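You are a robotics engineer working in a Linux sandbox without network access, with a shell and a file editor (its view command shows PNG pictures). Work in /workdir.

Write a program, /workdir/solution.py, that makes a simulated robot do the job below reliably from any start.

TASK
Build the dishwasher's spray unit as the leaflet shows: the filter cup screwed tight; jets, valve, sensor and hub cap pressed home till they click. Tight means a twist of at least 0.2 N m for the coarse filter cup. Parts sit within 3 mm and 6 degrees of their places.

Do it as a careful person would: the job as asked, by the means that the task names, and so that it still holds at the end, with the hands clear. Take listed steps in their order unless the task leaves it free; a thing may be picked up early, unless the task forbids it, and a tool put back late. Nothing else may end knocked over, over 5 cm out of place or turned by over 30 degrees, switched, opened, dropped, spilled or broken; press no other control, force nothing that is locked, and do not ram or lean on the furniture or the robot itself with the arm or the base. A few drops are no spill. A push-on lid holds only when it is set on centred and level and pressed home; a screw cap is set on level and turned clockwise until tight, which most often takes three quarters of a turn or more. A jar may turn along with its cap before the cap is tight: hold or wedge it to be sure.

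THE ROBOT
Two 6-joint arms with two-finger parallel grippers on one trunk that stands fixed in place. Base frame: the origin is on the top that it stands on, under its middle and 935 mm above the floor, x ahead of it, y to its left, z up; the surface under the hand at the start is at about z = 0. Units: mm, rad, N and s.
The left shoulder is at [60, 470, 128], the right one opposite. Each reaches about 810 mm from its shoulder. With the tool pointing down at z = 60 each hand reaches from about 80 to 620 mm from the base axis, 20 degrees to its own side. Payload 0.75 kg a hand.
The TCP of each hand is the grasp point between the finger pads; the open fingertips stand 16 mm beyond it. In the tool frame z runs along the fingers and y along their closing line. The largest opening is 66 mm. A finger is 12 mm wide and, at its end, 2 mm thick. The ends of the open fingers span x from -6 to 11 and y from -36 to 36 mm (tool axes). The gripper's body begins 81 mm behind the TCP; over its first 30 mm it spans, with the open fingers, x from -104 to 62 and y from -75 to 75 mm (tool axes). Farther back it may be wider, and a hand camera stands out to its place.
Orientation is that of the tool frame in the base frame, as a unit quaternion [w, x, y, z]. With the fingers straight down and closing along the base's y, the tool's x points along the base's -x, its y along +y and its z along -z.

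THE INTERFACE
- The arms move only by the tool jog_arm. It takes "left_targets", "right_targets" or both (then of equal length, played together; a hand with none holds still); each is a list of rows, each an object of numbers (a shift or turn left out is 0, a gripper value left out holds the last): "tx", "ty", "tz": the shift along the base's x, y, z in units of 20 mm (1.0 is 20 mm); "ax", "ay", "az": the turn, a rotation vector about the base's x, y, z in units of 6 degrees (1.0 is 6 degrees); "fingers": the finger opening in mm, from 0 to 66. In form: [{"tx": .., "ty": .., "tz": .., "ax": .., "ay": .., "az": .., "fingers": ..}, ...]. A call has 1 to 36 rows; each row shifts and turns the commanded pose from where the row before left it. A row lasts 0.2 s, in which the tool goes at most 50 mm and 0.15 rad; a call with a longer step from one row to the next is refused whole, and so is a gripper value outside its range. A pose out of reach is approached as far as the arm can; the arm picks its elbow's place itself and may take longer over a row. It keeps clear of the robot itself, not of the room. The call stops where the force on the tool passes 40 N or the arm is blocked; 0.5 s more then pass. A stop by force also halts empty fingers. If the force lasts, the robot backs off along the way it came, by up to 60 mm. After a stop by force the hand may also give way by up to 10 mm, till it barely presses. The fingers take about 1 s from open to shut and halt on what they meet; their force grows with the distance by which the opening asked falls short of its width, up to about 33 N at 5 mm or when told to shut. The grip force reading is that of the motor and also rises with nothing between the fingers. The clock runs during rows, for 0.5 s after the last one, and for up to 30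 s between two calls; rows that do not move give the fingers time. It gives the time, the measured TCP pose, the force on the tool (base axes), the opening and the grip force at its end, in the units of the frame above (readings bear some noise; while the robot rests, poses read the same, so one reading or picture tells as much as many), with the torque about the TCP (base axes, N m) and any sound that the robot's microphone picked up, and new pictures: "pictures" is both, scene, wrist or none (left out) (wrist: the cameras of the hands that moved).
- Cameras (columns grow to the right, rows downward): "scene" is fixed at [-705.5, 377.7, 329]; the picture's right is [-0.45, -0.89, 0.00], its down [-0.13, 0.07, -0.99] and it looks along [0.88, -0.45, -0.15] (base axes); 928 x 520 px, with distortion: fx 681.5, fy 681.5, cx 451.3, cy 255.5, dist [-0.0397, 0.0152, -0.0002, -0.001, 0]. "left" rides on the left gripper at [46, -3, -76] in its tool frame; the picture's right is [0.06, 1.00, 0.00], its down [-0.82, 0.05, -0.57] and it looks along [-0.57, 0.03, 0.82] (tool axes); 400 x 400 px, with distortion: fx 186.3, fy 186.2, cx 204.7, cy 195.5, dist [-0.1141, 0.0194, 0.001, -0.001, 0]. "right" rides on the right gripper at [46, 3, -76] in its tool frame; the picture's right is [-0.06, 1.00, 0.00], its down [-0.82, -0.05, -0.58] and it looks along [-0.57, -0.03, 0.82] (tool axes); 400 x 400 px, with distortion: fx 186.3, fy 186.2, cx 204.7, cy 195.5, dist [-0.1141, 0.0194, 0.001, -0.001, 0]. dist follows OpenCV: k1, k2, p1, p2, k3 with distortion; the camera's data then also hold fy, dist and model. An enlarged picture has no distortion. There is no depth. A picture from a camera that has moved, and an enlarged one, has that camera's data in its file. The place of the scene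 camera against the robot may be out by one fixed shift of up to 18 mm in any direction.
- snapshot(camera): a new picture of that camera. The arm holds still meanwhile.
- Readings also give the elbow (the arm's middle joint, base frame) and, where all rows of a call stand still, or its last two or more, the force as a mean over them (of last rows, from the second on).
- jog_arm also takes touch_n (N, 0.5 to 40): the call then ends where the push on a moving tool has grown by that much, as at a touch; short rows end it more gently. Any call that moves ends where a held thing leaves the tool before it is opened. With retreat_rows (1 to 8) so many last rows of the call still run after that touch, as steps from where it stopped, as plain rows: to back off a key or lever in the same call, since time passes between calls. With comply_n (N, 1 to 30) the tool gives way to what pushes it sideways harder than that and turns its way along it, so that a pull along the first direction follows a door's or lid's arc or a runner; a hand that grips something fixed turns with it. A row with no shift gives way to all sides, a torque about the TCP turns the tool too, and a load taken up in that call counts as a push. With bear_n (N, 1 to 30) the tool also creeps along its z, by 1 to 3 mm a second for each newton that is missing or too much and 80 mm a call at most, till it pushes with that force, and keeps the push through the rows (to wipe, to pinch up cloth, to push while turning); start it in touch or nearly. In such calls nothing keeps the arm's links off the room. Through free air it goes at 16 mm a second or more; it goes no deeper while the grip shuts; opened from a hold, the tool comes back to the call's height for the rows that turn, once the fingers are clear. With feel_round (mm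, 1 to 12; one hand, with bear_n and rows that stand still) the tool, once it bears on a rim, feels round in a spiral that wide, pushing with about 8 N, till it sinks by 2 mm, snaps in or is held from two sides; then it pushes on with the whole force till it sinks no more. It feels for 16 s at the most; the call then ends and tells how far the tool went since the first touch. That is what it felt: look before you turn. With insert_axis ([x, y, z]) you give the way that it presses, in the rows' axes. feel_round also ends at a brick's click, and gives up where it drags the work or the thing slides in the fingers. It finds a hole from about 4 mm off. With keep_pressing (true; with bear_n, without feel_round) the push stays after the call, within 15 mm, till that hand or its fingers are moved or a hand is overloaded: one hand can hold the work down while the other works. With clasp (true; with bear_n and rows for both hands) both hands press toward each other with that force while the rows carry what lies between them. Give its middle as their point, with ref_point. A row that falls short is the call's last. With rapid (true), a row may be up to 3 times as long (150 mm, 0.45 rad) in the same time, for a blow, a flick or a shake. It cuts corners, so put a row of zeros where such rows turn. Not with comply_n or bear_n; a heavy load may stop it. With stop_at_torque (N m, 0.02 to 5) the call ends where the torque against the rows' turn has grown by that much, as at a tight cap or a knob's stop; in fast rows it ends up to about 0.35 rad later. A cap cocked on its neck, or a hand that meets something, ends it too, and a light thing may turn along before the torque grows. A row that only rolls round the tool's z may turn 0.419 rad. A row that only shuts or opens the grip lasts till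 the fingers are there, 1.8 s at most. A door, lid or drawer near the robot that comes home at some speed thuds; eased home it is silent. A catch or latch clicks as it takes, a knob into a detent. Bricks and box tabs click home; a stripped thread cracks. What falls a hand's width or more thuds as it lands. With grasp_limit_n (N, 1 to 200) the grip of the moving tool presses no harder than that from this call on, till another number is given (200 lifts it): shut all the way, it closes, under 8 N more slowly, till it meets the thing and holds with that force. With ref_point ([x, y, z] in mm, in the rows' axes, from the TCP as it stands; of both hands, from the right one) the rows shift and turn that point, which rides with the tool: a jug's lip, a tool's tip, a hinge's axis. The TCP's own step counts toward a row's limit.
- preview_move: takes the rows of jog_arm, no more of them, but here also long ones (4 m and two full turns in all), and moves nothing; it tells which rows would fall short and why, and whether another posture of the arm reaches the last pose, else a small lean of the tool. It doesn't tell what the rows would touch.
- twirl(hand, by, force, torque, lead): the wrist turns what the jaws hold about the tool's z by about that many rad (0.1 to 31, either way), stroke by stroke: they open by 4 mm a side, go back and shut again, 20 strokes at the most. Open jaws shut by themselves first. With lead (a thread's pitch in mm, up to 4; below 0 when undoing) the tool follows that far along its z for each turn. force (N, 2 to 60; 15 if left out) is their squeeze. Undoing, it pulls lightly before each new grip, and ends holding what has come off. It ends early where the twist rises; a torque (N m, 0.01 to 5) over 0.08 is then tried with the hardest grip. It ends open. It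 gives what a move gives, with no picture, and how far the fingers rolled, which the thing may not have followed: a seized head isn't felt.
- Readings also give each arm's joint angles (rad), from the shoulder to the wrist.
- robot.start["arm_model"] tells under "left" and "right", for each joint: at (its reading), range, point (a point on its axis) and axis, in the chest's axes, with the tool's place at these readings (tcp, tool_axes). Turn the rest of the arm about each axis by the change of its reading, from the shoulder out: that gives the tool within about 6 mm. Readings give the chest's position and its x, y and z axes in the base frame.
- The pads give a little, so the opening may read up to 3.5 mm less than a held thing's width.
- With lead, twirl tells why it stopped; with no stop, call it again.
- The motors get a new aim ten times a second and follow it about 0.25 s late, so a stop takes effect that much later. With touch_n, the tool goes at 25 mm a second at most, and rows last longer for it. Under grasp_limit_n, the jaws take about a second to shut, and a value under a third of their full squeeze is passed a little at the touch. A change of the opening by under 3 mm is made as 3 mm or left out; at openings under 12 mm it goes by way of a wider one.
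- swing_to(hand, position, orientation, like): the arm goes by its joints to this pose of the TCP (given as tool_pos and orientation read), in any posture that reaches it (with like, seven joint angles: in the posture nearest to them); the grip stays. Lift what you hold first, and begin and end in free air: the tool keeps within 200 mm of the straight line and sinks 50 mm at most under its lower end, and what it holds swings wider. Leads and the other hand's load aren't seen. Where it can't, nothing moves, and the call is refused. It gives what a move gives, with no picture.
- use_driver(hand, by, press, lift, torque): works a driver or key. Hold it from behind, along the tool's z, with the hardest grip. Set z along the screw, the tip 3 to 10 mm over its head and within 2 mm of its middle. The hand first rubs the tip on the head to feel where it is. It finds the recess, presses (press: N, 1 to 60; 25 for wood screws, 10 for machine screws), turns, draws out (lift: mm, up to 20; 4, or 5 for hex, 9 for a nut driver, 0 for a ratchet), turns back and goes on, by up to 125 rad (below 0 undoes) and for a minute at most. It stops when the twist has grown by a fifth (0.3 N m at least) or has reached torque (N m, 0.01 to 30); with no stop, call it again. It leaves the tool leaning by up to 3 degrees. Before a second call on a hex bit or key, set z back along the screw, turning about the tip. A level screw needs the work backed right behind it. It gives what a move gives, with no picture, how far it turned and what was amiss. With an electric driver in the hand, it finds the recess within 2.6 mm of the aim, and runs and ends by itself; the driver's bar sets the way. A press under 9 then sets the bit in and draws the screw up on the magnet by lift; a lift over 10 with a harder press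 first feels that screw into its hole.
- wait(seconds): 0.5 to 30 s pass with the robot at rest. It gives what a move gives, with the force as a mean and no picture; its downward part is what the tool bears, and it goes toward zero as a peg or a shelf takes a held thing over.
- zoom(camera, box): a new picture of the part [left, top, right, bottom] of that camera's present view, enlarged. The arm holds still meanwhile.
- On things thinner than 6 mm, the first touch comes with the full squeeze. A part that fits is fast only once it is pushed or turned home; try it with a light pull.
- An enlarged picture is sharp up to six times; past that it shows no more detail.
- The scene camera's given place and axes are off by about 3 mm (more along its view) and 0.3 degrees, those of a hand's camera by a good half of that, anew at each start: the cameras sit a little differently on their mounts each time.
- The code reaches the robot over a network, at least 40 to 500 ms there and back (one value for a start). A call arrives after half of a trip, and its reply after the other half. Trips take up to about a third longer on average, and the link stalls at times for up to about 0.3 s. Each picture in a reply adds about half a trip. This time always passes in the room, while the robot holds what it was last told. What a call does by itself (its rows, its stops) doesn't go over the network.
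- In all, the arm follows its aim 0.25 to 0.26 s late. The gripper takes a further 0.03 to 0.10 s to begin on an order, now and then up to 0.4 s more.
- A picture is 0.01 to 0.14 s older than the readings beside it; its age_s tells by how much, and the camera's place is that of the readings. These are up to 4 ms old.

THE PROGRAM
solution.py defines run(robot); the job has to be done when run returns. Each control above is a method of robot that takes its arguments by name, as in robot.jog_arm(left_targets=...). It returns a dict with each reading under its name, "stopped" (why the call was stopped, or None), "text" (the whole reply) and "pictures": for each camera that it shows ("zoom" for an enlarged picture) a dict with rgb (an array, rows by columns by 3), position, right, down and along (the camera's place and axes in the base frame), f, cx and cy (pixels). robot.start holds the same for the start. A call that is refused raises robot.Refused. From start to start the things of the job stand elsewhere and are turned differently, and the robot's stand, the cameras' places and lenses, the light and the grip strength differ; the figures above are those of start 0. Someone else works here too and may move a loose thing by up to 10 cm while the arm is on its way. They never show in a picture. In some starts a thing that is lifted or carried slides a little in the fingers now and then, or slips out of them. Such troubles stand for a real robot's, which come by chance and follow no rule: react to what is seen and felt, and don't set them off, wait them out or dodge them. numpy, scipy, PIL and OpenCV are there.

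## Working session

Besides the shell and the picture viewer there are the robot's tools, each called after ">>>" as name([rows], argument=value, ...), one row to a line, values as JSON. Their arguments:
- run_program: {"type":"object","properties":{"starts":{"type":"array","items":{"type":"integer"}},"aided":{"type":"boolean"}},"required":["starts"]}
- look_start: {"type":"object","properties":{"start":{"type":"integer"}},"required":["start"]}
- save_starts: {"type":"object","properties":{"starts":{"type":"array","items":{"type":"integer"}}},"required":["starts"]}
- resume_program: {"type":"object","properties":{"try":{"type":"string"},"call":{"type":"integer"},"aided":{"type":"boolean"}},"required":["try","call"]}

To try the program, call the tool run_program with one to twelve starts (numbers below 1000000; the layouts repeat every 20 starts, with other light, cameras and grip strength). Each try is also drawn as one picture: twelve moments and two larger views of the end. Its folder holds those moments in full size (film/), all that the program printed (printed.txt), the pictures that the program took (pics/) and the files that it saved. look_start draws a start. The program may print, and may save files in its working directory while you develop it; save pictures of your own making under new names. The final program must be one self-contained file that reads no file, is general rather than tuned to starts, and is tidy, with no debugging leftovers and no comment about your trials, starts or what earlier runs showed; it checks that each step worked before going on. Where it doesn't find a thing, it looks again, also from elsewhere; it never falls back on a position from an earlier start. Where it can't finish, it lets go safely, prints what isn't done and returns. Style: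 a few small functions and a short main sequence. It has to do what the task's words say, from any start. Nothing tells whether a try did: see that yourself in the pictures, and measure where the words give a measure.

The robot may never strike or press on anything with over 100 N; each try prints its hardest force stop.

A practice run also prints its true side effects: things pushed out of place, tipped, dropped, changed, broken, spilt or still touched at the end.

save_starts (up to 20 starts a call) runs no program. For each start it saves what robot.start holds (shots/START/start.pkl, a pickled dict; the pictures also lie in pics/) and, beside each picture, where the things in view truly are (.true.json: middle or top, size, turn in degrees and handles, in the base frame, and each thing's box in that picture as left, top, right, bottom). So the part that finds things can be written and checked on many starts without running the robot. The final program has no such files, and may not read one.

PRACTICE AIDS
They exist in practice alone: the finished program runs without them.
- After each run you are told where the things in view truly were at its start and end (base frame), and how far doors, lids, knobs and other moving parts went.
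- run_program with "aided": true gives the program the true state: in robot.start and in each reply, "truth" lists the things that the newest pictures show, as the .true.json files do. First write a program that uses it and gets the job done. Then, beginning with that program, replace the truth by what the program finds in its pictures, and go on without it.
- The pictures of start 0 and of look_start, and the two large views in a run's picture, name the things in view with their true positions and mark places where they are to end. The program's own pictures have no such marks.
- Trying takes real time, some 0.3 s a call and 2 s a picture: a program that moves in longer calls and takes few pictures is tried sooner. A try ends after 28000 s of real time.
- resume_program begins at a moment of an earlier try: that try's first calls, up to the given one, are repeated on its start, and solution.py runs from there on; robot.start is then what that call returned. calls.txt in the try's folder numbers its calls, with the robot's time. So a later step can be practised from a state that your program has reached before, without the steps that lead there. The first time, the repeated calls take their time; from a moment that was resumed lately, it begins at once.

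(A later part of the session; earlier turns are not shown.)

```bash
cd /workdir && ls && wc -l src/*.py && cat smoke && cat tools/fake.py
```

```text
__pycache__
build.sh
lg
old
pics
rg
runs
shots
smoke
solution.py
src
start0
tmp
tools
trb
  127 src/a_geom.py
  191 src/b_shape.py
  137 src/c_vision.py
  216 src/d_hand.py
  174 src/e_room.py
  131 src/f_find.py
  174 src/g_survey.py
  137 src/h_plan.py
  336 src/i_work.py
   71 src/j_main.py
   86 src/z_dev.py
 1780 total
#!/bin/bash
# smoke RUN... : offline logic test, two at a time
cd /workdir; bash build.sh; printf '%s\n' "$@" | xargs -P2 -n1 python3 tools/fake.py
for r in "$@"; do echo "# $r"; grep -A40 CRASH tmp/fake$r/log.txt | grep -v '\^\|~~' | tail -9; grep -E "TROUBLE|END|found" tmp/fake$r/log.txt; done
"""fake.py RUN | fake.py N (layout from shots): kinematic stand-in; the survey replays RUN's pictures, later fits are an oracle"""
import sys,os,glob,pickle,json,time; sys.path.insert(0,'/workdir')
import solution as s, numpy as np, cv2
arg=sys.argv[1]; os.makedirs('/workdir/tmp/fake'+arg,exist_ok=True); os.chdir('/workdir/tmp/fake'+arg)
class Fake:
    Refused=ValueError
    def __init__(f,start,pics=()):
        f.start=start; f.r=dict(start); f.pics=list(pics)
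        f.T={h:s.chain(k,np.delete(f.r[h+'_joint angles'],2))[0] for h,k in s.SIDES.items()}
    def reply(f,dt,text='',**k):
        for h,sd in s.SIDES.items():
            q=a=s.joints_for(sd,f.T[h])
            for _ in range(2): q=a+s.DROOP*s.weight_torques(sd,q)
            f.r[h+'_joint angles']=np.insert(q,2,0); f.r[h+'_tool_pos']=s.chain(sd,q)[0][:3,3]
        f.r['clock']+=dt; return {**f.r,'stopped':None,'text':'clock'+text,**k}
    def jog_arm(f,**kw):
        for h in f.T:
            for r in kw.get(h+'_targets',[]):
                g=np.array([r[k] for k in s.ROW_KEYS])*s.ROW_UNITS; n=len(kw[h+'_targets']); assert s.norm(g[:3])<50 and s.norm(g[3:])<.15 and n<37
                f.T[h]=s.moved(f.T[h],g)
                if 'fingers' in r:
                    H=next(x for x in B.hands if x.name==h); tip=s.put(H.tool,s.PINCH-3*s.Z); w=r['fingers']; assert 0<=w<=66
                    near=[t for t in B.things if t.shape.grip is not None and min(s.norm(s.put(t.pose,t.shape.grip)-tip),s.norm(t.middle-tip))<7]
                    f.r[h+'_opening']=near[0].shape.span(s.inv(near[0].pose)@H.tool)-1.6 if w==0 and near else w
        assert len({len(v) for k,v in kw.items() if 'targets' in k})==1
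        return f.reply(n*.2+.7)
    def swing_to(f,hand,like,**k): f.T[hand]=s.chain(s.SIDES[hand],np.delete(like,2))[0]; return f.reply(1)
    def snapshot(f,camera,box=None):
        if f.pics:
            w,rgb=f.pics.pop(0); assert w['hand']==camera; q=w['q']
            return f.reply(.3,pictures={camera:dict(w['pic'],rgb=rgb)},**{camera+'_joint angles':np.insert(q,2,0),camera+'_tool_pos':s.chain(s.SIDES[camera],q)[0][:3,3]})
        p=f.start['pictures'][camera]; return f.reply(.3,pictures={camera:p,'zoom':p})
    zoom=snapshot
def oracle():
    s.fit=lambda view,thing,*a,**k: s.Fit(.8*(rng.random()>float(os.environ.get('FAULT',0))),thing.pose,100); s.after=lambda *a:''; cv2.imwrite=lambda *a:0; s.checkpoint=lambda b:'cpu %.0f'%time.process_time()
    rng=np.random.default_rng(int(sys.argv[2]) if len(sys.argv)>2 else 0)
    def rev(view,part):
        if not part.shape.disc or part.sureness or s.unit(view.eye-part.at)@part.axis<.55: return False
        r=part.is_lying and rng.random()<.5; part.sureness=-1 if r else 1; return r
    s.is_reversed=rev
    def push(p):
        if p[0][2]>=6: B.heard+='snap'
        p[0][0].glide(s.up(p[0][0].tool,-1))
    s.push=push
    def rolled(tool,a,_r=s.rolled):
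        for h in F.T: F.r[h+'_moment']=[0,0,.6 if a<-2 else .1]
        return _r(tool,a)
    s.rolled=rolled
s.LEAD*=0; s.GRIND*=0
_i=s.Bench.__init__
def init(self,robot):
    global B; B=self; _i(self,robot)
s.Bench.__init__=init
if '_' in arg:
    d='/workdir/runs/'+arg; n=int(sorted(glob.glob(d+'/s0*.pkl'))[0][-8:-4]); C=pickle.load(open(d+'/calls.pkl','rb'))
    F=Fake(pickle.load(open(d+'/start.pkl','rb')),[(c[2]['view'],cv2.imread(d+'/v%04d.png'%i)[...,::-1]) for i,c in enumerate(C[:n],1) if 'view' in c[2]])
    _s=s.survey
    def survey(b,h):
        if os.environ.get('REPLAY'): _s(b,h)
        else:
            aims=[(h.aim,h.command) for h in b.hands]; s.restore(b,d+'/s%04d.pkl'%n); b.readings.update(F.r)
            for h,(a,c) in zip(b.hands,aims): h.aim,h.command,h.lead=a,c,s.LEAD
        F.pics=[]; oracle()
    s.survey=survey; s.search=lambda b,h:0
s.run(F)
```

```bash
cd /workdir && cat src/i_work.py src/j_main.py src/z_dev.py
```

```text
# ---------------------------------------------------------------- taking and fitting the parts

GRIP_BEARS = 0.85     # the push that a grip bears without slipping, as a share of its squeeze


def easiest_tool(hand, tools, opening, part, seat=None):
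    tool, _ = space_at(hand, seat, part)[0].easiest(tools, opening, RISE + (seat.mouth if seat else 0))
    if tool is None:
        raise NoRoom('no room for the hand at the %s' % part.shape.name)
    return tool


def holds(hand, width):
    return -5 < hand.opening - width < 1.5


def pick(hold, part, slack):
    """Looks closely at the part and lifts it, unless it turns out to lie otherwise than planned for, by more than the slack."""
    hand, shape, expected = hold.hand, part.shape, part.pose
    tool = easiest_tool(hand, hold.tools(part), shape.gape(hold.grasp), part)
    travel(hand, up(tool, RISE), wide(shape.gape(hold.grasp)))
    seen = examine(hand, part)
    if norm(part.at - expected[:3, 3]) > slack or part.axis @ expected[:3, 2] < 0.99:
        return
    tool = seen @ inv(expected) @ tool
    hand.settle(up(tool, 18), 1.2, 2, stride=10, fingers=shape.gape(hold.grasp))
    hand.settle(tool, 0.7, 3, stride=6)
    log('at grasp', g6(tool, hand.tool))
    if hand.above(tool) > 4:
        raise Trouble('the fingers do not get round the %s' % shape.name)
    hand.grip(0, grasp_limit_n=shape.squeeze)
    log('grip', hand.opening, hand.readings[hand.name + '_gripper_force'])
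    if not holds(hand, shape.span(hold.grasp)):
        raise Trouble('the fingers missed the %s' % shape.name)
    hand.held, hand.grasp, hand.picked_at = part, hold.grasp, tool @ inv(hold.grasp)
    hand.glide(up(tool, RISE), 12)
    check_grasp(hand)


def let_go(hand):
    opening, hand.held = hand.held.shape.gape(hand.grasp) if hand.held else min(hand.opening + 10, 66), None
    hand.grip(opening)
    hand.glide(up(hand.tool, 25), 8)


def set_down(hand, place, floor):
    part = hand.held
    hand.settle(up(place @ hand.grasp, 5), 1, 2, stride=10)
    hand.glide(up(place @ hand.grasp, -0.7), 2)
    log('set down', g6(place, part.pose))
    let_go(hand)
    part.floor = floor
    part.pose = part.rested()


def prop(hand, seat):
    """Sets the shut fingers on the spray arm's other end, so that a push on this seat can't lever the cap off."""
    arm = hand.bench.fitted(ARM)
    spot, (tool, _) = prop_spot(arm, seat), prop_pose(hand, seat)
    expected = put(arm.pose, spot)
    travel(hand, up(tool, RISE), wide(0))
    tool = moved(tool, (put(sight_guide(hand, ARM, spot), spot) - expected) * (1, 1, 0))
    hand.grip(0, grasp_limit_n=200)
    hand.settle(tool, 0.8, 3, stride=10)
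    hand.glide(up(tool, -10), 3)
    log('prop', hand.name, g6(up(tool, -10), hand.tool))


def go_to_work(hand, tool, seat, opening=None):
    is_propped = seat and seat.guide is ARM
    if is_propped:
        prop(hand.other, seat)
    travel(hand, tool, opening, alone=not is_propped)


def lift_prop(hand, seat):
    if seat.guide is ARM:
        hand.glide(up(hand.tool, 25), 6)


def push(pushes):
    """Has each hand of these (hand, tool pose, newtons) push down from that pose, all at once."""
    targets = {}
    for hand, tool, force in pushes:
        q = hand.joints_at(tool)
        targets[hand.name + '_targets'] = hand.rows(np.linspace(hand.aim, hand.aim_for(q, 0) + hand.load(q, -force * Z), 4)[1:])
    hand.call('jog_arm', **targets)


def press(hand, seat, goal, most):
    """Pushes toward the goal ever harder, till it clicks, catches, skids or bears that force. Tells whether it clicked."""
    bench, propped, force, heights = hand.bench, hand.other.tool, 3, [hand.above(goal)]

    def push_with(newtons):
        pushes = [(hand, up(goal, hand.above(goal)), newtons)]
        push(pushes + [(hand.other, propped, newtons * abs(seat.at[0]) / END_SOCKETS[1])] * (seat.guide is ARM))

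    with suppress(Trouble):
        while force <= most and 'snap' not in bench.heard and heights[-1] > -3.5:
            before = norm(gap(goal, hand.tool)[:2])
            push_with(force)
            log('  push', force, g6(goal, hand.tool), hand.readings[hand.name + '_ft_force'], g6(propped, hand.other.tool)[:3], hand.readings[hand.other.name + '_ft_force'])
            heights.append(hand.above(goal))
            is_caught = force >= 15 and heights[-1] > max(heights[2] - 0.4, seat.mouth - 2)
            if hand.held and (is_caught or norm(gap(goal, hand.tool)[:2]) > max(before + 1.5, 2.8)):
                break
            force += 3 * (heights[-1] > heights[-2] - 2)
    push_with(0)
    return 'snap' in bench.heard


def lower(hand, goal, height, depth):
    """Eases the tool this far past a height above the goal at which it may catch. Tells whether it got by."""
    hand.settle(up(goal, height + 3.5), stride=12)
    log('above', g6(up(goal, height + 3.5), hand.tool))
    hand.glide(up(goal, height - depth), 2.2)
    log('  lower', float(height - depth), g6(goal, hand.tool), hand.readings[hand.name + '_ft_force'])
    return hand.above(goal) < height - depth / 2


def seat_in_sight(hand, seat):
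    """The held part's pose in the seat, as the hand sees it, turned as little as may be."""
    guide = sight_guide(hand, seat.guide, np.add(seat.at, seat.mouth * Z))
    frames = seat.frame(guide) @ spins(seat.shape.spins if seat.shape.spins <= 2 else 720)
    return frames[np.argmax(frames[:, :3, 1] @ hand.held.pose[:3, 1])]


def enters(hand, seat, place):
    """Tries to put the held part into that place. Tells whether it went in far enough to be let go."""
    part, goal = hand.held, place @ hand.grasp
    if seat.fit == 'tight':
        lower(hand, goal, seat.mouth, 3)
        press(hand, seat, goal, 6)
        return check_grasp(hand) and norm((seat_in_sight(hand, seat)[:3, 3] - part.middle)[:2]) < 2
    if seat.fit == 'click':
        lower(hand, goal, seat.mouth, 3)
        start = hand.tool
        part.is_home = press(hand, seat, goal, GRIP_BEARS * hand.readings[hand.name + '_gripper_force'])
        return part.is_home or (hand.above(start) < -1.5 and check_grasp(hand)
                                and norm(seat_in_sight(hand, seat)[:3, 3] - part.at) < seat.mouth - 1.5)
    if not all(lower(hand, goal, height, 7) for height in (seat.mouth, *seat.ledges)):
        return False
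    hand.glide(goal, 5)
    log('  down', g6(goal, hand.tool), hand.readings[hand.name + '_ft_force'])
    part.is_home = seat.fit == 'loose'
    return hand.above(goal) < 7


def insert(hand, seat):
    bench, part = hand.bench, hand.held
    for nudge in np.vstack([0 * Z, 0 * Z, circle(0, 0, 0, 1.2)[::9]]):
        place = seat_in_sight(hand, seat)
        if enters(hand, seat, moved(place, nudge)):
            guide = bench.fitted(seat.guide)
            bench.loose.remove(part)
            guide.bears.append(part)
            part.seat, part.hinge = seat, hand.tool[:3, 1]
            let_go(hand)
            part.pose = seat.frame(guide.pose)
            lift_prop(hand.other, seat)
            log('FITTED', part.shape.name, part.is_home, after(hand, part))
            return
        hand.glide(up(place @ hand.grasp, seat.mouth + RISE), 9)
        check_grasp(hand)
    raise Trouble('the %s does not go in' % part.shape.name)


def first_plan(bench, parts, goals):
    """A plan for the part in hand, or else for the nearest of these that has any. Returns the part, too."""
    for hand in bench.hands:
        if hand.held:
            return hand.held, plan(bench, hand.held, [Hold(hand, hand.grasp)], goals)
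    trouble = Trouble('the %s is not to be found' % goals[0].shape.name)
    for part in sorted(parts, key=lambda part: (not part.sureness, norm(part.at - bench.sump.at))):
        is_unsure = part.shape.disc and part.is_lying and not part.sureness
        try:
            steps_ahead = plan(bench, part, [part] + [Thing(part.shape, part.pose @ part.shape.flip)] * bool(is_unsure), goals)
        except Trouble as reason:
            trouble = reason
            continue
        part.pose = steps_ahead[0].pose
        return part, steps_ahead
    raise trouble


def bring(bench, parts, goals):
    """Takes one of the parts to one of the goals, setting it down and taking it anew wherever that is needed."""
    for move in range(20):
        part, (first, second, *_) = first_plan(bench, parts, goals)
        parts = [part]
        if isinstance(second, Hold):
            pick(second, part, 5 + move)
            continue
        hand, seat = first.hand, second.seat
        tool = easiest_tool(hand, first.tools(second), part.shape.gape(first.grasp), part, seat)
        go_to_work(hand, up(tool, RISE + (seat.mouth if seat else 0)), seat)
        if check_grasp(hand):
            insert(hand, seat) if seat else set_down(hand, tool @ inv(first.grasp), 0)
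            if second in goals:
                return
    raise Trouble('the %s does not get to its place' % part.shape.name)


def install(bench, seats):
    bring(bench, [part for part in bench.loose if part.shape is seats[0].shape],
          [Thing(seat.shape, seat.frame(bench.fitted(seat.guide).pose), seat=seat) for seat in seats])


def clear_away(bench):
    """Moves those loose parts into the open that the spray arm would shut in."""
    for part in [part for part in bench.loose if part.shape is not ARM and not stays_in_reach(bench, part, part)]:
        clutter = cKDTree(np.vstack([bench.clutter] + [fixture.points for fixture in FIXTURES]))
        bring(bench, [part], [place for place in resting_places(bench, part)
                              if norm(place.at - bench.sump.at) > 260 and clutter.query(place.at)[0] > 150])


def pressing_pose(bench, part):
    """The hand, and its pose, with which the fingertips best rest on a part in its seat: across its hinge if they can."""
    seat, options = part.seat, []
    for hand in bench.hands:
        space, help_cost = space_at(hand, seat, part)
        for slant in (0, 18, 33):
            tools = touches(part.at + (part.shape.height - 10) * Z, [slant])
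            for chosen, extra in (abs(tools[:, :3, 1] @ part.hinge) < 0.4, 0), (..., 25):
                tool, cost = space.easiest(tools[chosen], part.shape.gape(np.eye(4)), RISE + seat.mouth + 10)
                options.append((cost + help_cost + slant + extra, hand, tool))
    cost, hand, tool = min(options, key=lambda option: option[0])
    if cost == np.inf:
        raise NoRoom('no room to press the %s' % part.shape.name)
    return hand, up(tool, 10)


def press_home(bench, part):
    """Squeezes a part that sticks in its seat upright, and presses it home with the fingertips set apart."""
    seat, shape, (hand, goal) = part.seat, part.shape, pressing_pose(bench, part)
    expected, gape = part.at, shape.gape(np.eye(4))
    go_to_work(hand, up(goal, RISE + seat.mouth), seat, wide(gape))
    goal = moved(goal, put(sight_guide(hand, seat.guide, np.add(seat.at, seat.mouth * Z)), seat.at) - expected)
    hand.settle(up(goal, seat.mouth + 5), 1, 2, stride=10, fingers=gape)
    hand.settle(up(goal, seat.mouth - 3 - shape.height + shape.grip[2] - shape.bite), 0.7, 3, stride=5)
    hand.grip(0, grasp_limit_n=min(shape.squeeze, 15))
    log('  squeezed', hand.opening, g6(goal, hand.tool), 'slant', np.arccos(-goal[2, 2]) / DEG, 'hinge', goal[:3, 1] @ part.hinge)
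    hand.grip(gape, grasp_limit_n=200)
    hand.glide(up(goal, seat.mouth + 5), 6)
    hand.grip(shape.width * (0.8 if seat.fit == 'tight' else 0.45))
    lower(hand, goal, seat.mouth, 4)
    clicked = press(hand, seat, goal, 36)
    height, part.hinge = hand.above(goal), goal[:3, 1]
    part.is_home = clicked or seat.fit == 'tight' and abs(height) < 2.5
    hand.glide(up(goal, seat.mouth + 20), 9)
    lift_prop(hand.other, seat)
    log('PRESSED', shape.name, clicked, height, hand.opening, after(hand, part))
    if not part.is_home:
        if height < -2.5:
            bench.fitted(seat.guide).bears.remove(part)
        raise Trouble('the %s is not home' % shape.name)


def take_to_turn(bench, part, angle, squeeze):
    """Grips a fitted part from above, so that the wrist can turn it by that angle. Returns the hand."""
    seat, grasp, options = part.seat, grasps(part.shape)[0], []
    for hand in bench.hands:
        space = Space(hand, without=[part])
        for tool in Hold(hand, grasp).tools(part):
            sweep = np.array([rolled(tool, turn) for turn in steps(0, angle, 0.3)])
            cost = strain(hand.side, sweep).max()
            if cost < np.inf and abs(np.diff(joints_for(hand.side, sweep)[:, 5])).max() < 1:
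                options += [(cost, hand, tool)] * all(space.room(stop, part.shape.gape(grasp)) > 1 for stop in sweep)
    if not options:
        raise NoRoom('no room to turn the %s' % part.shape.name)
    _, hand, tool = min(options, key=lambda option: option[0])
    expected = part.at
    travel(hand, up(tool, RISE + 10), part.shape.gape(grasp))
    sight_guide(hand, SUMP, (0, 0, DECK))
    tool = moved(tool, measure(hand.look(part.points), part, (2, 2, 2, 0.005, 0.005, 0), 5)[:3, 3] - expected)
    hand.settle(up(tool, 16), 1, 2)
    hand.settle(tool, 0.6, 3, stride=6)
    hand.grip(0, grasp_limit_n=squeeze)
    log('turn grip', hand.opening, g6(tool, hand.tool), tool[2, 3])
    if not holds(hand, part.shape.width):
        raise Trouble('the fingers missed the %s' % part.shape.name)
    return hand


def rolled(tool, angle):
    """The tool turned anticlockwise about the upright line through its fingertips."""
    tip = put(tool, PINCH)
    return pose(tip, angle * Z) @ pose(-tip) @ tool


def screw_tight(bench, cup, stroke=-3.9, pitch=4.0):
    """Turns the cup clockwise by its flange till the twist has grown well past what counts as tight."""
    free_twists = []
    for _ in range(5):
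        hand = take_to_turn(bench, cup, stroke, 24)
        start = hand.tool
        for angles in np.linspace(0, stroke, 66)[1:].reshape(-1, 5):
            hand.jog([hand.aim_for(hand.joints_at(up(rolled(start, angle), angle * pitch / (2 * np.pi))), 0) for angle in angles])
            twist = hand.readings[hand.name + '_moment'][2]
            log('  turn', float(angles[-1]), hand.readings[hand.name + '_moment'], hand.readings[hand.name + '_ft_force'], g6(start, hand.tool)[2], 'lag %.4f' % (hand.aim[5] - hand.joints[5]))
            cup.is_home = len(free_twists) > 0 and twist > np.median(free_twists) + 0.27
            if cup.is_home:
                break
            free_twists.append(min(twist, 0.2))
        cup.pose = up(cup.pose, hand.tool[2, 3] - start[2, 3])
        let_go(hand)
        if cup.is_home:
            log('TIGHT', after(hand, cup))
            return
    raise Trouble('the filter cup does not get tight')


def arm_angle(bench):
    """How far the spray arm has to turn to lie along the sump."""
    return (gap(bench.fitted(ARM).pose, bench.sump.pose)[5] + np.pi / 2) % np.pi - np.pi / 2


def straighten_arm(bench):
    """Turns the spray arm back along the sump if it has swung round on its hub."""
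    arm = bench.fitted(ARM)
    for _ in range(4):
        hand = min(bench.hands, key=lambda hand: norm(arm.at - shoulder(hand.side)))
        travel(hand, easiest_tool(hand, touches(arm.at + 90 * Z), 66, arm), 66)
        sight_guide(hand, SUMP, (0, 0, DECK))
        sight_arm(hand, 0.35)
        angle = arm_angle(bench)
        log('arm angle', angle / DEG)
        if abs(angle) < 2.5 * DEG:
            return
        hand = take_to_turn(bench, arm, angle, 8)
        hand.glide(rolled(hand.tool, angle))
        let_go(hand)
        arm.move_to(moved(arm.pose, np.r_[0, 0, 0, angle * Z]))
    raise Trouble('the spray arm does not lie along the sump')


# ---------------------------------------------------------------- the job

def free_hands(bench):
    """Puts back what a hand still holds, and takes both hands out of the way."""
    for hand in bench.hands:
        if hand.held and not holds(hand, hand.held.shape.span(hand.grasp)):
            bench.loose.remove(hand.held)
            hand.held = None
        if not hand.held and hand.opening > 5:
            hand.grip(min(hand.opening + 10, 66))
    for hand in sorted(bench.hands, key=lambda hand: hand.opening < 5):
        park(hand)
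    for hand in bench.hands:
        if hand.held:
            travel(hand, up(hand.picked_at @ hand.grasp, RISE))
            set_down(hand, hand.picked_at, hand.held.floor)
            park(hand)


def advance(bench):
    """Takes the next step of the leaflet. Tells whether the job is done."""
    if 'pop' in bench.heard and bench.fitted(CAP):
        bench.fitted(CAP).is_home = False
    bench.heard, bench.errand = '', None
    unfastened, seats = [part for part in bench.sump.family() if not part.is_home], free_seats(bench)
    log('=== step', checkpoint(bench))
    if unfastened:
        (screw_tight if unfastened[0].seat.fit == 'screw' else press_home)(bench, unfastened[0])
    elif seats:
        if seats[0].shape is ARM:
            clear_away(bench)
        if seats[0].guide is ARM and abs(arm_angle(bench)) > 10 * DEG:
            straighten_arm(bench)
        install(bench, [seat for seat in seats if seat.shape is seats[0].shape])
    else:
        straighten_arm(bench)
        free_hands(bench)
    return not (unfastened or seats or 'pop' in bench.heard)


def give_up(bench):
    for _ in range(3):
        with suppress(Trouble):
            free_hands(bench)
    done = [thing.seat for thing in bench.things if thing.is_home]
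    print('Not done:', ', '.join(seat.shape.name for seat in SEATS if seat not in done) or 'turning the spray arm along the sump')


def run(robot):
    bench, setbacks, headings = Bench(robot), 0, cycle((0, 0, 0.8, -0.8))
    for _ in range(80):
        try:
            if setbacks or not bench.sump:
                free_hands(bench)
                if setbacks > 1 or any(map(bench.lacks, KIT)):
                    (search if bench.sump else survey)(bench, next(headings))
            if advance(bench):
                print('The spray unit is built.')
                return
            setbacks = bench.daring = 0
        except Trouble as trouble:
            log('TROUBLE', trouble)
            if bench.errand:
                bench.errand[0].mishaps.append(bench.errand[1])
            bench.daring = min(bench.daring + 9 * isinstance(trouble, NoRoom), 27)
            setbacks += 1
            if setbacks > 5:
                break
    give_up(bench)


# ================================================================ DEV ONLY
import os as _os, pickle as _pickle, time as _time, traceback as _tb
np.set_printoptions(precision=1, suppress=True, linewidth=200)
class _Dev:
    file = None; n = 0; clock = 0; calls = []
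def log(*a):
    if _Dev.file is None: _Dev.file = open('log.txt', 'w')
    _Dev.file.write('%4d %6.1f ' % (_Dev.n, _Dev.clock) + ' '.join('%.2f' % x if isinstance(x, float) else str(x) for x in a) + '\n'); _Dev.file.flush()
def g6(a, b): return gap(a, b) * np.repeat((1, 1 / DEG), 3)
class _Spy:
    def __init__(s, robot): s.robot, s.start, s.Refused, s.last = robot, robot.start, robot.Refused, dict(robot.start)
    def __getattr__(s, name):
        def f(**kw):
            try: r = getattr(s.robot, name)(**kw)
            except s.Refused as e:
                log('REFUSED', name, e); raise
            _Dev.n += 1; s.last.update(r); _Dev.clock = s.last['clock']
            odd = [l for l in r['text'].split('\n') if not l.startswith(('left', 'right', 'clock', 'chest', 'head', 'taken', 'stops so far')) and 'times; it has' not in l]
            if odd or r['stopped']: log('   *', name, r['stopped'] or '', ' | '.join(odd)[:400])
            _Dev.calls.append((name, kw, {k: v for k, v in r.items() if k not in ('pictures', 'text')}))
            return r
        return f
_look = Hand.look
def _look2(self, *a, **k):
    v = _look(self, *a, **k); v.n = _Dev.n; p, q, op = v.source
    _Dev.calls[-1][2]['view'] = dict(pic={k: x for k, x in p.items() if k != 'rgb'}, camera=v.camera, tool=v.tool, q=q, op=op, hand=self.name, fits=[])
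    cv2.imwrite('v%04d.png' % v.n, p['rgb'][..., ::-1]); return v
Hand.look = _look2
_glide = Hand.glide
def _glide2(self, target, *a, **k):
    b = self.joints; lead = self.lead.copy(); r = _glide(self, target, *a, **k)
    _Dev.calls[-1][2]['glide'] = dict(hand=self.name, before=b, want=self.joints_at(target), got=self.joints, lead=lead, miss=g6(target, self.tool), caller=_tb.extract_stack()[-2].name); return r
Hand.glide = _glide2
_fit = fit
def fit(view, thing, doubt, search=0.0, others=()):
    F = _fit(view, thing, doubt, search, others)
    if hasattr(view, 'n'): _Dev.calls[view.n - 1][2]['view']['fits'].append((thing.shape.name, thing.pose, doubt, search, F.pose, F.score, F.count, [(o.shape.name, o.pose) for o in others]))
    return F
def tell(chain):
    return ' > '.join('%s%d' % (n.hand.name[0].upper() + 'e' * int(abs(n.grasp[2, 1]) > .5), round(np.arccos(-np.clip(n.grasp[2, 2], -1, 1)) / DEG)) if isinstance(n, Hold) else
                      'seat%d' % n.seat.at[0] if n.seat else '(%d,%d,%s)' % (*n.middle[:2], '%d' % (bearing(n.axis) / DEG) if n.is_lying else 'up') for n in chain)
def crop(view, top):
    s = int(26 * view.scale(top)); cv2.imwrite('d%04d.png' % _Dev.n, cv2.resize(cv2.getRectSubPix(np.ascontiguousarray(view.source[0]['rgb'][..., ::-1]), (s, s), tuple(map(float, view.pixels(top)))), (96, 96), interpolation=cv2.INTER_AREA)); return ''
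def after(hand, part):
    b = hand.bench; guide = b.fitted(part.seat.guide); v = hand.look(np.vstack([part.points + o for o in circle(0, 0, 0, 8)[::9]]))
    G = fit(v, guide, (1.5, 1.5, 1, .002, .002, .002), 3, [t for t in b.things if t is not guide]); P = part.seat.frame(G.pose); P = max(P @ spins(part.shape.spins), key=lambda f: f[:3, 0] @ part.pose[:3, 0])
    F = max(fit(v, Thing(part.shape, moved(P, np.r_[0, 0, 0, x, y, 0])), (.4, .4, .6, .1, .1, .001) if part.shape.disc else (1, 1, 2, .03, .03, .05), 0, [t for t in b.things if t is not part]) for x, y in ((0, 0), (.1, 0), (-.1, 0), (0, .1), (0, -.1))[:5 if part.shape.disc else 1])
    return '%.2f %d %s guide %.2f %d %s' % (F.score, F.count, g6(P, F.pose), G.score, G.count, g6(guide.pose, G.pose)[:3])
def draw_map(b, V):
    im = cv2.cvtColor(np.clip(top_view(V, [], 10, LIGHT), 0, 255).astype(np.uint8), cv2.COLOR_GRAY2BGR); px = lambda p: ((p[:, :2] - COUNTER[0, 0, :2]) / CELL).round().astype(np.int32)
    u = px(b.clutter); im[u[:, 0], u[:, 1]] = np.c_[255 - b.clutter[:, 2] * .9, 0 * u[:, 0], b.clutter[:, 2] * .9]
    for p in b.things:
        for so in p.shape.solids: cv2.polylines(im, [cv2.convexHull(px(put(p.pose, so.corners()))[:, ::-1].copy())], True, (0, 255, 0))
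    cv2.imwrite('map%04d.png' % _Dev.n, im[::-1, ::-1]); return [s.name for s in dict.fromkeys(KIT) if b.lacks(s)]
def _pack(t): return (t.shape.name, t.pose, t.floor, [_pack(x) for x in t.bears], t.seat and SEATS.index(t.seat) + 1, t.is_home, t.hinge, t.sureness)
def _unpack(d): return Thing(next(s for s in KIT + [SUMP] if s.name == d[0]), d[1], d[2], [_unpack(x) for x in d[3]], SEATS[d[4] - 1] if d[4] else None, d[5], *(d[6:] if len(d) > 7 else (None, 0.5 * any(d[6]))))
def checkpoint(b):
    if not _os.path.exists('start.pkl'): _pickle.dump(b.hands[0].robot.start, open('start.pkl', 'wb'))
    _pickle.dump((_pack(b.sump), [_pack(t) for t in b.loose], np.float16(b.clutter), [(h.errors, h.lead, h.aim, h.aim_is_known, h.command) for h in b.hands], {k: v for k, v in b.readings.items() if k != 'pictures'}), open('s%04d.pkl' % _Dev.n, 'wb'))
    return 'cpu %.0f' % _time.process_time()
def restore(b, path):
    s, l, c, hs, rd = _pickle.load(open(path, 'rb')); b.sump, b.loose, b.clutter = _unpack(s), [_unpack(t) for t in l], c.astype(float); b.readings.update(rd)
    for h, x in zip(b.hands, hs): h.errors, h.lead, h.aim, h.aim_is_known, h.command = (*x, chain(h.side, x[2])[0])[:5]
_init = Bench.__init__
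def _init2(self, robot):
    path = globals().get('RESUME')
    if path: robot.start = _pickle.load(open(_os.path.dirname(path) + '/start.pkl', 'rb')); _Dev.n = _Dev.n0 = int(path[-8:-4]); _Dev.calls += [('', {}, {})] * _Dev.n
    _init(self, robot)
    if path: restore(self, path)
    for t in self.things * bool(path):
        if t.hinge is None: t.hinge = min(self.hands, key=lambda h: norm(h.tool[:3, 3] - t.at)).tool[:3, 1]
Bench.__init__ = _init2
_advance = advance
def advance(b):
    _Dev.steps = getattr(_Dev, 'steps', 0) + 1
    return _Dev.steps > globals().get('STEPS', 999) or _advance(b)
_run = run
def run(robot):
    t = _time.time()
    try: _run(_Spy(robot))
    except Exception:
        log('CRASH', _tb.format_exc())
    finally:
        log('END real %.0f cpu %.0f' % (_time.time() - t, _time.process_time())); _pickle.dump(_Dev.calls, open('calls.pkl', 'wb'))
```

```bash
cd /workdir && cat src/a_geom.py src/b_shape.py
```

```text
"""Builds the dishwasher's spray unit in the leaflet's order, guided by the two hand cameras."""
from contextlib import suppress
from dataclasses import dataclass, field
from functools import cache
from heapq import heappop, heappush
from itertools import combinations, count, cycle

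import cv2
import numpy as np
from numpy.linalg import inv, norm
from scipy.optimize import least_squares
from scipy.spatial import cKDTree
from scipy.spatial.transform import Rotation

X, Y, Z = np.eye(3)
DEG = np.pi / 180


class Trouble(Exception):
    """A step did not work."""


class NoRoom(Trouble):
    """A step can't be done while keeping as clear of things as is wished."""


# ---------------------------------------------------------------- poses (4 x 4 matrices, mm)

def pose(at=(0, 0, 0), turn=(0, 0, 0)):
    out = np.eye(4)
    out[:3, :3], out[:3, 3] = cv2.Rodrigues(np.array(turn, float))[0], at
    return out


def put(frame, points):
    return np.asarray(points) @ frame[:3, :3].T + frame[:3, 3]


def moved(frame, step):
    """The frame shifted by step[:3] and turned about its origin by step[3:], in the outer axes."""
    out = pose(turn=step[3:]) @ frame if len(step) > 3 else frame.copy()
    out[:3, 3] = frame[:3, 3] + step[:3]
    return out


def up(frame, rise):
    return moved(frame, rise * Z)


def gap(start, end):
    """The step that takes one frame to the other."""
    return np.r_[end[:3, 3] - start[:3, 3], Rotation.from_matrix(end[:3, :3] @ start[:3, :3].T).as_rotvec()]


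def unit(v):
    return v / (norm(v, axis=-1, keepdims=True) + 1e-12)


def bearing(v):
    return np.arctan2(v[..., 1], v[..., 0])


def turns(number):
    return np.arange(number) * 2 * np.pi / number


@cache
def spins(number):
    return np.array([pose(turn=angle * Z) for angle in turns(number)])


def circle(x, y, z, r):
    return spins(36)[:, :3, 0] * r + (x, y, z)


def steps(start, end, stride):
    return np.linspace(start, end, int(np.ceil(np.max(abs(np.subtract(end, start)) / stride))) + 1)


def grid(*axes):
    return np.stack(np.meshgrid(*axes, indexing='ij'), -1).reshape(-1, len(axes)).astype(float)


# ---------------------------------------------------------------- the arms' geometry

SIDES = {'left': -1, 'right': 1}
UPPER_ARM, ELBOW_CRANK, FOREARM, HAND_LENGTH = 305.9, 0.1966, 300.0, 199.8
LOWEST = np.array([-3.05, -1.81, 0.2, -3.05, -1.83, -3.05])
HIGHEST = np.array([3.05, 1.22, 3.1, 3.05, 2.19, 3.05])


def attitude(heading, tilt=0.0):
    """The tool pointing down, then tilted toward the heading about the line on which its fingers close."""
    return pose(turn=heading * Z) @ pose(turn=(np.pi - tilt) * Y)


def shoulder(side):
    return np.array([60.0, -470 * side, 128])


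def chain(side, q):
    """The tool's pose, and each joint's place and axis."""
    axes = (side * Z, Y, Y, side * Z, Y, side * Z)
    links = (shoulder(side), 0 * Z, UPPER_ARM * (np.sin(ELBOW_CRANK) * X + np.cos(ELBOW_CRANK) * Z),
             FOREARM * Z, 0 * Z, 0 * Z)
    frame, joints = np.eye(4), []
    for link, axis, angle in zip(links, axes, q):
        frame = frame @ pose(link, axis * angle)
        joints.append((frame[:3, 3], frame[:3, :3] @ axis))
    return frame @ pose(HAND_LENGTH * Z), *np.swapaxes(joints, 0, 1)


def joints_for(side, tool):
    """The joint angles for one tool pose or many. Where the arm is too short, the elbow is stretched past its limit."""
    wrist = tool[..., :3, 3] - HAND_LENGTH * tool[..., :3, 2] - shoulder(side)
    bend = np.arccos(np.clip(((wrist ** 2).sum(-1) - UPPER_ARM ** 2 - FOREARM ** 2) / (2 * UPPER_ARM * FOREARM), -1, 1))
    lean = np.arccos(unit(wrist)[..., 2]) - np.arctan2(FOREARM * np.sin(bend), UPPER_ARM + FOREARM * np.cos(bend))
    rest = Rotation.from_euler('zy', -np.stack([bearing(wrist), lean + bend], -1)).as_matrix() @ tool[..., :3, :3]
    return np.stack([side * bearing(wrist), lean - ELBOW_CRANK, bend + ELBOW_CRANK, side * bearing(rest[..., 2]),
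                     np.arccos(np.clip(rest[..., 2, 2], -1, 1)), side * np.arctan2(rest[..., 2, 1], -rest[..., 2, 0])], -1)


def weight_torques(side, q):
    """What the arm's own weight asks of each joint (N m)."""
    tool, places, axes = chain(side, q)
    lumps = ((2, 8.7, places[2]), (3, 4.0, places[3]), (6, 7.4, put(tool, (-12, 0, -120))))
    return sum((np.arange(6) < n) * np.cross(axes, at - places)[:, 2] * -weight / 1000 for n, weight, at in lumps)


# ---------------------------------------------------------------- shapes

ANY, LIGHT, DARK = (0, 0, 0), (0.33, 0.33, 0.33), (-0.33, -0.33, -0.33)
RED, BROWN, ORANGE, YELLOW, GREEN, SKY, BLUE = (tuple(np.cos(hue * DEG - turns(3))) for hue in (3, 17, 24, 50, 123, 207, 215))


def cloud(slices, spacing):
    """Points that fill a body which is given by slices (z, x range, y range)."""
    return np.vstack([grid(steps(*row[1:3], spacing), steps(*row[3:], spacing), row[:1])
                      for a, b in zip(slices, slices[1:]) for row in steps(np.hstack(a), np.hstack(b), spacing)])


@dataclass
class Solid:
    """An upright drum (size: its radius) or block (size: its half sides). Its outline is seen by its tint."""
    low: float
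    high: float
    size: object
    tint: tuple = None
    x: float = 0
    y: float = 0
    bevel: float = 0
    bore: float = 0

    def corners(self):
        levels = ((self.low, self.bevel), (self.low + self.bevel, 0), (self.high - self.bevel, 0), (self.high, self.bevel))
        if np.ndim(self.size):
            return np.vstack([grid((-1, 1), (-1, 1), [z]) * (*np.subtract(self.size, less), 1) + (self.x, self.y, 0)
                              for z, less in levels])
        return np.vstack([circle(self.x, self.y, z, self.size - less) for z, less in levels])

    def slices(self):
        half_x, half_y = np.broadcast_to(self.size, 2)
        return [(z, (self.x - half_x, self.x + half_x), (self.y - half_y, self.y + half_y)) for z in (self.low, self.high)]

    def distance(self, points):
        x, y, z = points[..., 0] - self.x, points[..., 1] - self.y, points[..., 2]
        if np.ndim(self.size):
            across = np.maximum(abs(x) - self.size[0], abs(y) - self.size[1])
        else:
            across = np.sqrt(x * x + y * y) - self.size
        along = np.maximum(self.low - z, z - self.high)
        outside = np.maximum(np.maximum(across, along), 0.707 * (across + along + self.bevel))
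        return np.maximum(outside, self.bore - np.sqrt(x * x + y * y)) if self.bore else outside


@dataclass(eq=False)
class Shape:
    """A kind of part. Its frame lies in its foot, with z toward its top."""
    name: str
    solids: list
    rims: list = ()           # (points, tint) of the edges that show on its upper faces
    marks: list = ()          # (middle, inner radius, outer radius, tint) of the patches that give it away from above
    grip: tuple = None        # the point between the pads
    width: float = 0          # how wide it is there
    bite: float = 5           # how far the fingertips go past that point
    squeeze: float = 200      # the most that the grip may press (N)
    spins: int = 16           # how many turns about its axis are told apart that all look alike
    lies: float = None        # the tilt at which it lies on its side
    disc: float = None        # the radius of the disc that tells its top from its foot

    def __post_init__(self):
        self.height = max(solid.high for solid in self.solids)
        self.corners = np.vstack([solid.corners() for solid in self.solids])
        self.points = np.vstack([cloud(solid.slices(), 16) for solid in self.solids])
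        self.flip = pose(self.height * Z, np.pi * X)
        self.reach = norm(self.points - self.height / 2 * Z, axis=1).max()

    def span(self, grasp):
        """How wide it is between the fingers of a tool with this pose in its frame."""
        return self.height if abs(grasp[2, 1]) > 0.5 else self.width

    def gape(self, grasp):
        return min(self.span(grasp) + 11, 66)

    def resting(self, place, heading, tilt=0.0):
        """Its pose when it rests on that place with its top tilted toward the heading."""
        frame = pose(place, heading * Z) @ pose(turn=tilt * Y) @ pose(-self.height / 2 * Z)
        return up(frame, place[2] - put(frame, self.corners)[:, 2].min())


@dataclass(eq=False)
class Thing:
    shape: Shape
    pose: np.ndarray
    floor: float = 0                              # the height of what it rests on while it is loose
    bears: list = field(default_factory=list)     # the things that are fitted to it
    seat: object = None                           # where it is fitted itself
    is_home: bool = False
    hinge: np.ndarray = None                      # the line through the fingers that pushed it last, about which it may have tipped
    sureness: float = 0                           # how much speaks for the end that is taken for its top

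    def move_to(self, frame):
        for thing in self.bears:
            thing.move_to(frame @ inv(self.pose) @ thing.pose)
        self.pose = frame

    def reverse(self):
        """Takes its other end for its top."""
        self.pose, self.sureness = self.pose @ self.shape.flip, -self.sureness

    def rested(self):
        """Its pose, set right for a thing that rests on its floor."""
        tilt = self.shape.lies if self.is_lying else np.arccos(np.sign(self.axis[2]))
        heading = bearing(self.axis) if self.is_lying else bearing(self.pose[:, 1]) - np.pi / 2
        return self.shape.resting((*self.middle[:2], self.floor), heading, tilt)

    @property
    def is_lying(self):
        return abs(self.axis[2]) < 0.7

    def family(self):
        return [self] + [member for thing in self.bears for member in thing.family()]

    @property
    def at(self):
        return self.pose[:3, 3]

    @property
    def axis(self):
        return self.pose[:3, 2]

    @property
    def middle(self):
        return self.at + self.axis * self.shape.height / 2

    @property
    def points(self):
        return put(self.pose, self.shape.points)


def clearance(points, things):
    """Each point's distance from the nearest of the things, up to 70 mm."""
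    nearest, flat = np.full(points.shape[:-1], 70.0), points.reshape(-1, 3)
    low, high = flat.min(0), flat.max(0)
    for thing in things:
        if norm(thing.middle - np.clip(thing.middle, low, high)) < thing.shape.reach + 70:
            local = (points - thing.at) @ thing.pose[:3, :3]
            for solid in thing.shape.solids:
                nearest = np.minimum(nearest, solid.distance(local))
    return nearest


def ring(name, height, radius, bore, tint, bevel=0.5, **traits):
    rims = [(circle(0, 0, z, r), ANY) for z, r in ((height, radius - bevel), (height, bore + 1), (height - 1, bore), (1, bore))]
    return Shape(name, [Solid(0, height, radius, ANY if tint is LIGHT else tint, bevel=bevel, bore=bore)], rims,
                 [(height * Z, bore, radius, tint)], width=2 * radius, **traits)


def peg(name, levels, radius, tint, **traits):
    return Shape(name, [Solid(low, high, radius, tint, bevel=0.9) for low, high in zip(levels, levels[1:])], [],
                 [(1.3 * radius * Z, 0, 1.2 * radius, tint)], width=2 * radius, bite=5.3, lies=90 * DEG, **traits)


DECK, WELL = 44, 82
SENSOR_PORT, VALVE_PORT = (-64, 46), (-64, -36)
INNER_SOCKETS, END_SOCKETS = (-50, 50, -85, 85, -120, 120), (-155, 155)

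SUMP = Shape('sump',
             [Solid(0, DECK - 0.1, (111, 76), None, 25), Solid(DECK, 82, 16, ANY, bevel=1.5), Solid(81, 135, 10, ANY, bevel=1),
              Solid(DECK, 52, 13.4, GREEN, *SENSOR_PORT, bore=10.3), Solid(DECK, 52, 13.4, RED, *VALVE_PORT, bore=10.3)],
             [(grid((-85, 135), (-75, 75), [DECK]), LIGHT), (circle(WELL, 0, DECK, 26.6), DARK), (circle(0, 0, 135, 6.8), DARK)],
             [((*SENSOR_PORT, 54), 0, 14, GREEN), ((*VALVE_PORT, 54), 0, 14, RED), ((WELL, 0, DECK), 0, 26, DARK)], spins=1)
SENSOR = peg('sensor', (0, 28), 10, GREEN, grip=18 * Z, disc=5.1)
VALVE = peg('valve', (0, 24), 10, RED, grip=16 * Z, disc=6.8)
WASH_JET = peg('wash jet', (0, 6, 19), 7, BLUE, grip=13 * Z, disc=1.8)
DRIVE_JET = peg('drive jet', (0, 6, 19), 7, ORANGE, grip=13 * Z, disc=3.3)
TUBE = ring('filter tube', 47, 25.6, 20.4, LIGHT, 0.7, grip=41 * Z)
SEAL = ring('hub seal', 8, 16.1, 10.3, BROWN, 0.2, grip=4.5 * Z, bite=3, squeeze=7)
BEARING = ring('bearing ring', 10, 18, 10.4, LIGHT, grip=5.5 * Z, bite=3.5)
THRUST = ring('thrust ring', 8, 15, 10.4, YELLOW, grip=4.5 * Z, bite=3)
CAP = Shape('hub cap', [Solid(0, 14.5, 16, ANY), Solid(0, 17.5, 13)], [(circle(0, 0, 17.5, 13), ANY), (circle(0, 0, 14.5, 16), ANY)],
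            [(16 * Z, 0, 16, LIGHT)], grip=8 * Z, width=32, bite=4)
CUP = Shape('filter cup', [Solid(0, 47, 19.5, SKY, bevel=1.5), Solid(47, 51, 29, SKY, bevel=0.7), Solid(51, 70, 21)], [],
            [(38 * Z, 0, 32, SKY)], grip=49 * Z, width=58, lies=78 * DEG)
STRAINER = Shape('strainer', [Solid(0, 0.9, (37, 59), bore=17.1), Solid(0, 0.9, (39, 59), None, WELL, bore=26.9),
                              Solid(0, 0.9, (9, 59), None, 40), Solid(1, 21, (5.9, 19.7), ANY, 35, bevel=1)],
                 [(grid((-37, 121), (-59, 59), [1]), ANY), (circle(0, 0, 1, 17.1), ANY), (circle(WELL, 0, 1, 26.9), ANY)],
                 [(Z, 0, 17, DARK), (WELL * X + Z, 0, 27, DARK)], grip=(35, 0, 14), width=40, spins=1)
ARM = Shape('spray arm',
            [Solid(0, 18, 22, bore=10.3), Solid(0, 12.9, (172, 15))]
            + [Solid(13, 18.3, 10.2, ORANGE if x in END_SOCKETS else ANY, x, bore=7.3) for x in INNER_SOCKETS + END_SOCKETS],
            [(circle(0, 0, 18, 10.3), DARK), (circle(0, 0, 18, 21.9), LIGHT)]
            + [(circle(x, 0, 13.2, 5), DARK) for x in INNER_SOCKETS + END_SOCKETS],
            [((x, 0, 17), 0, 11, ORANGE) for x in END_SOCKETS], grip=9 * Z, width=44, spins=2)
TOP_WORKS = Shape('room for the spray arm', [Solid(95, 138, (178, 28)), Solid(95, 147, 25)])

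# In the order in which they are best told from all else.
KIT = [ARM, STRAINER, CUP, TUBE, THRUST, BEARING, CAP, SEAL, VALVE, SENSOR] + [DRIVE_JET] * 2 + [WASH_JET] * 6
```

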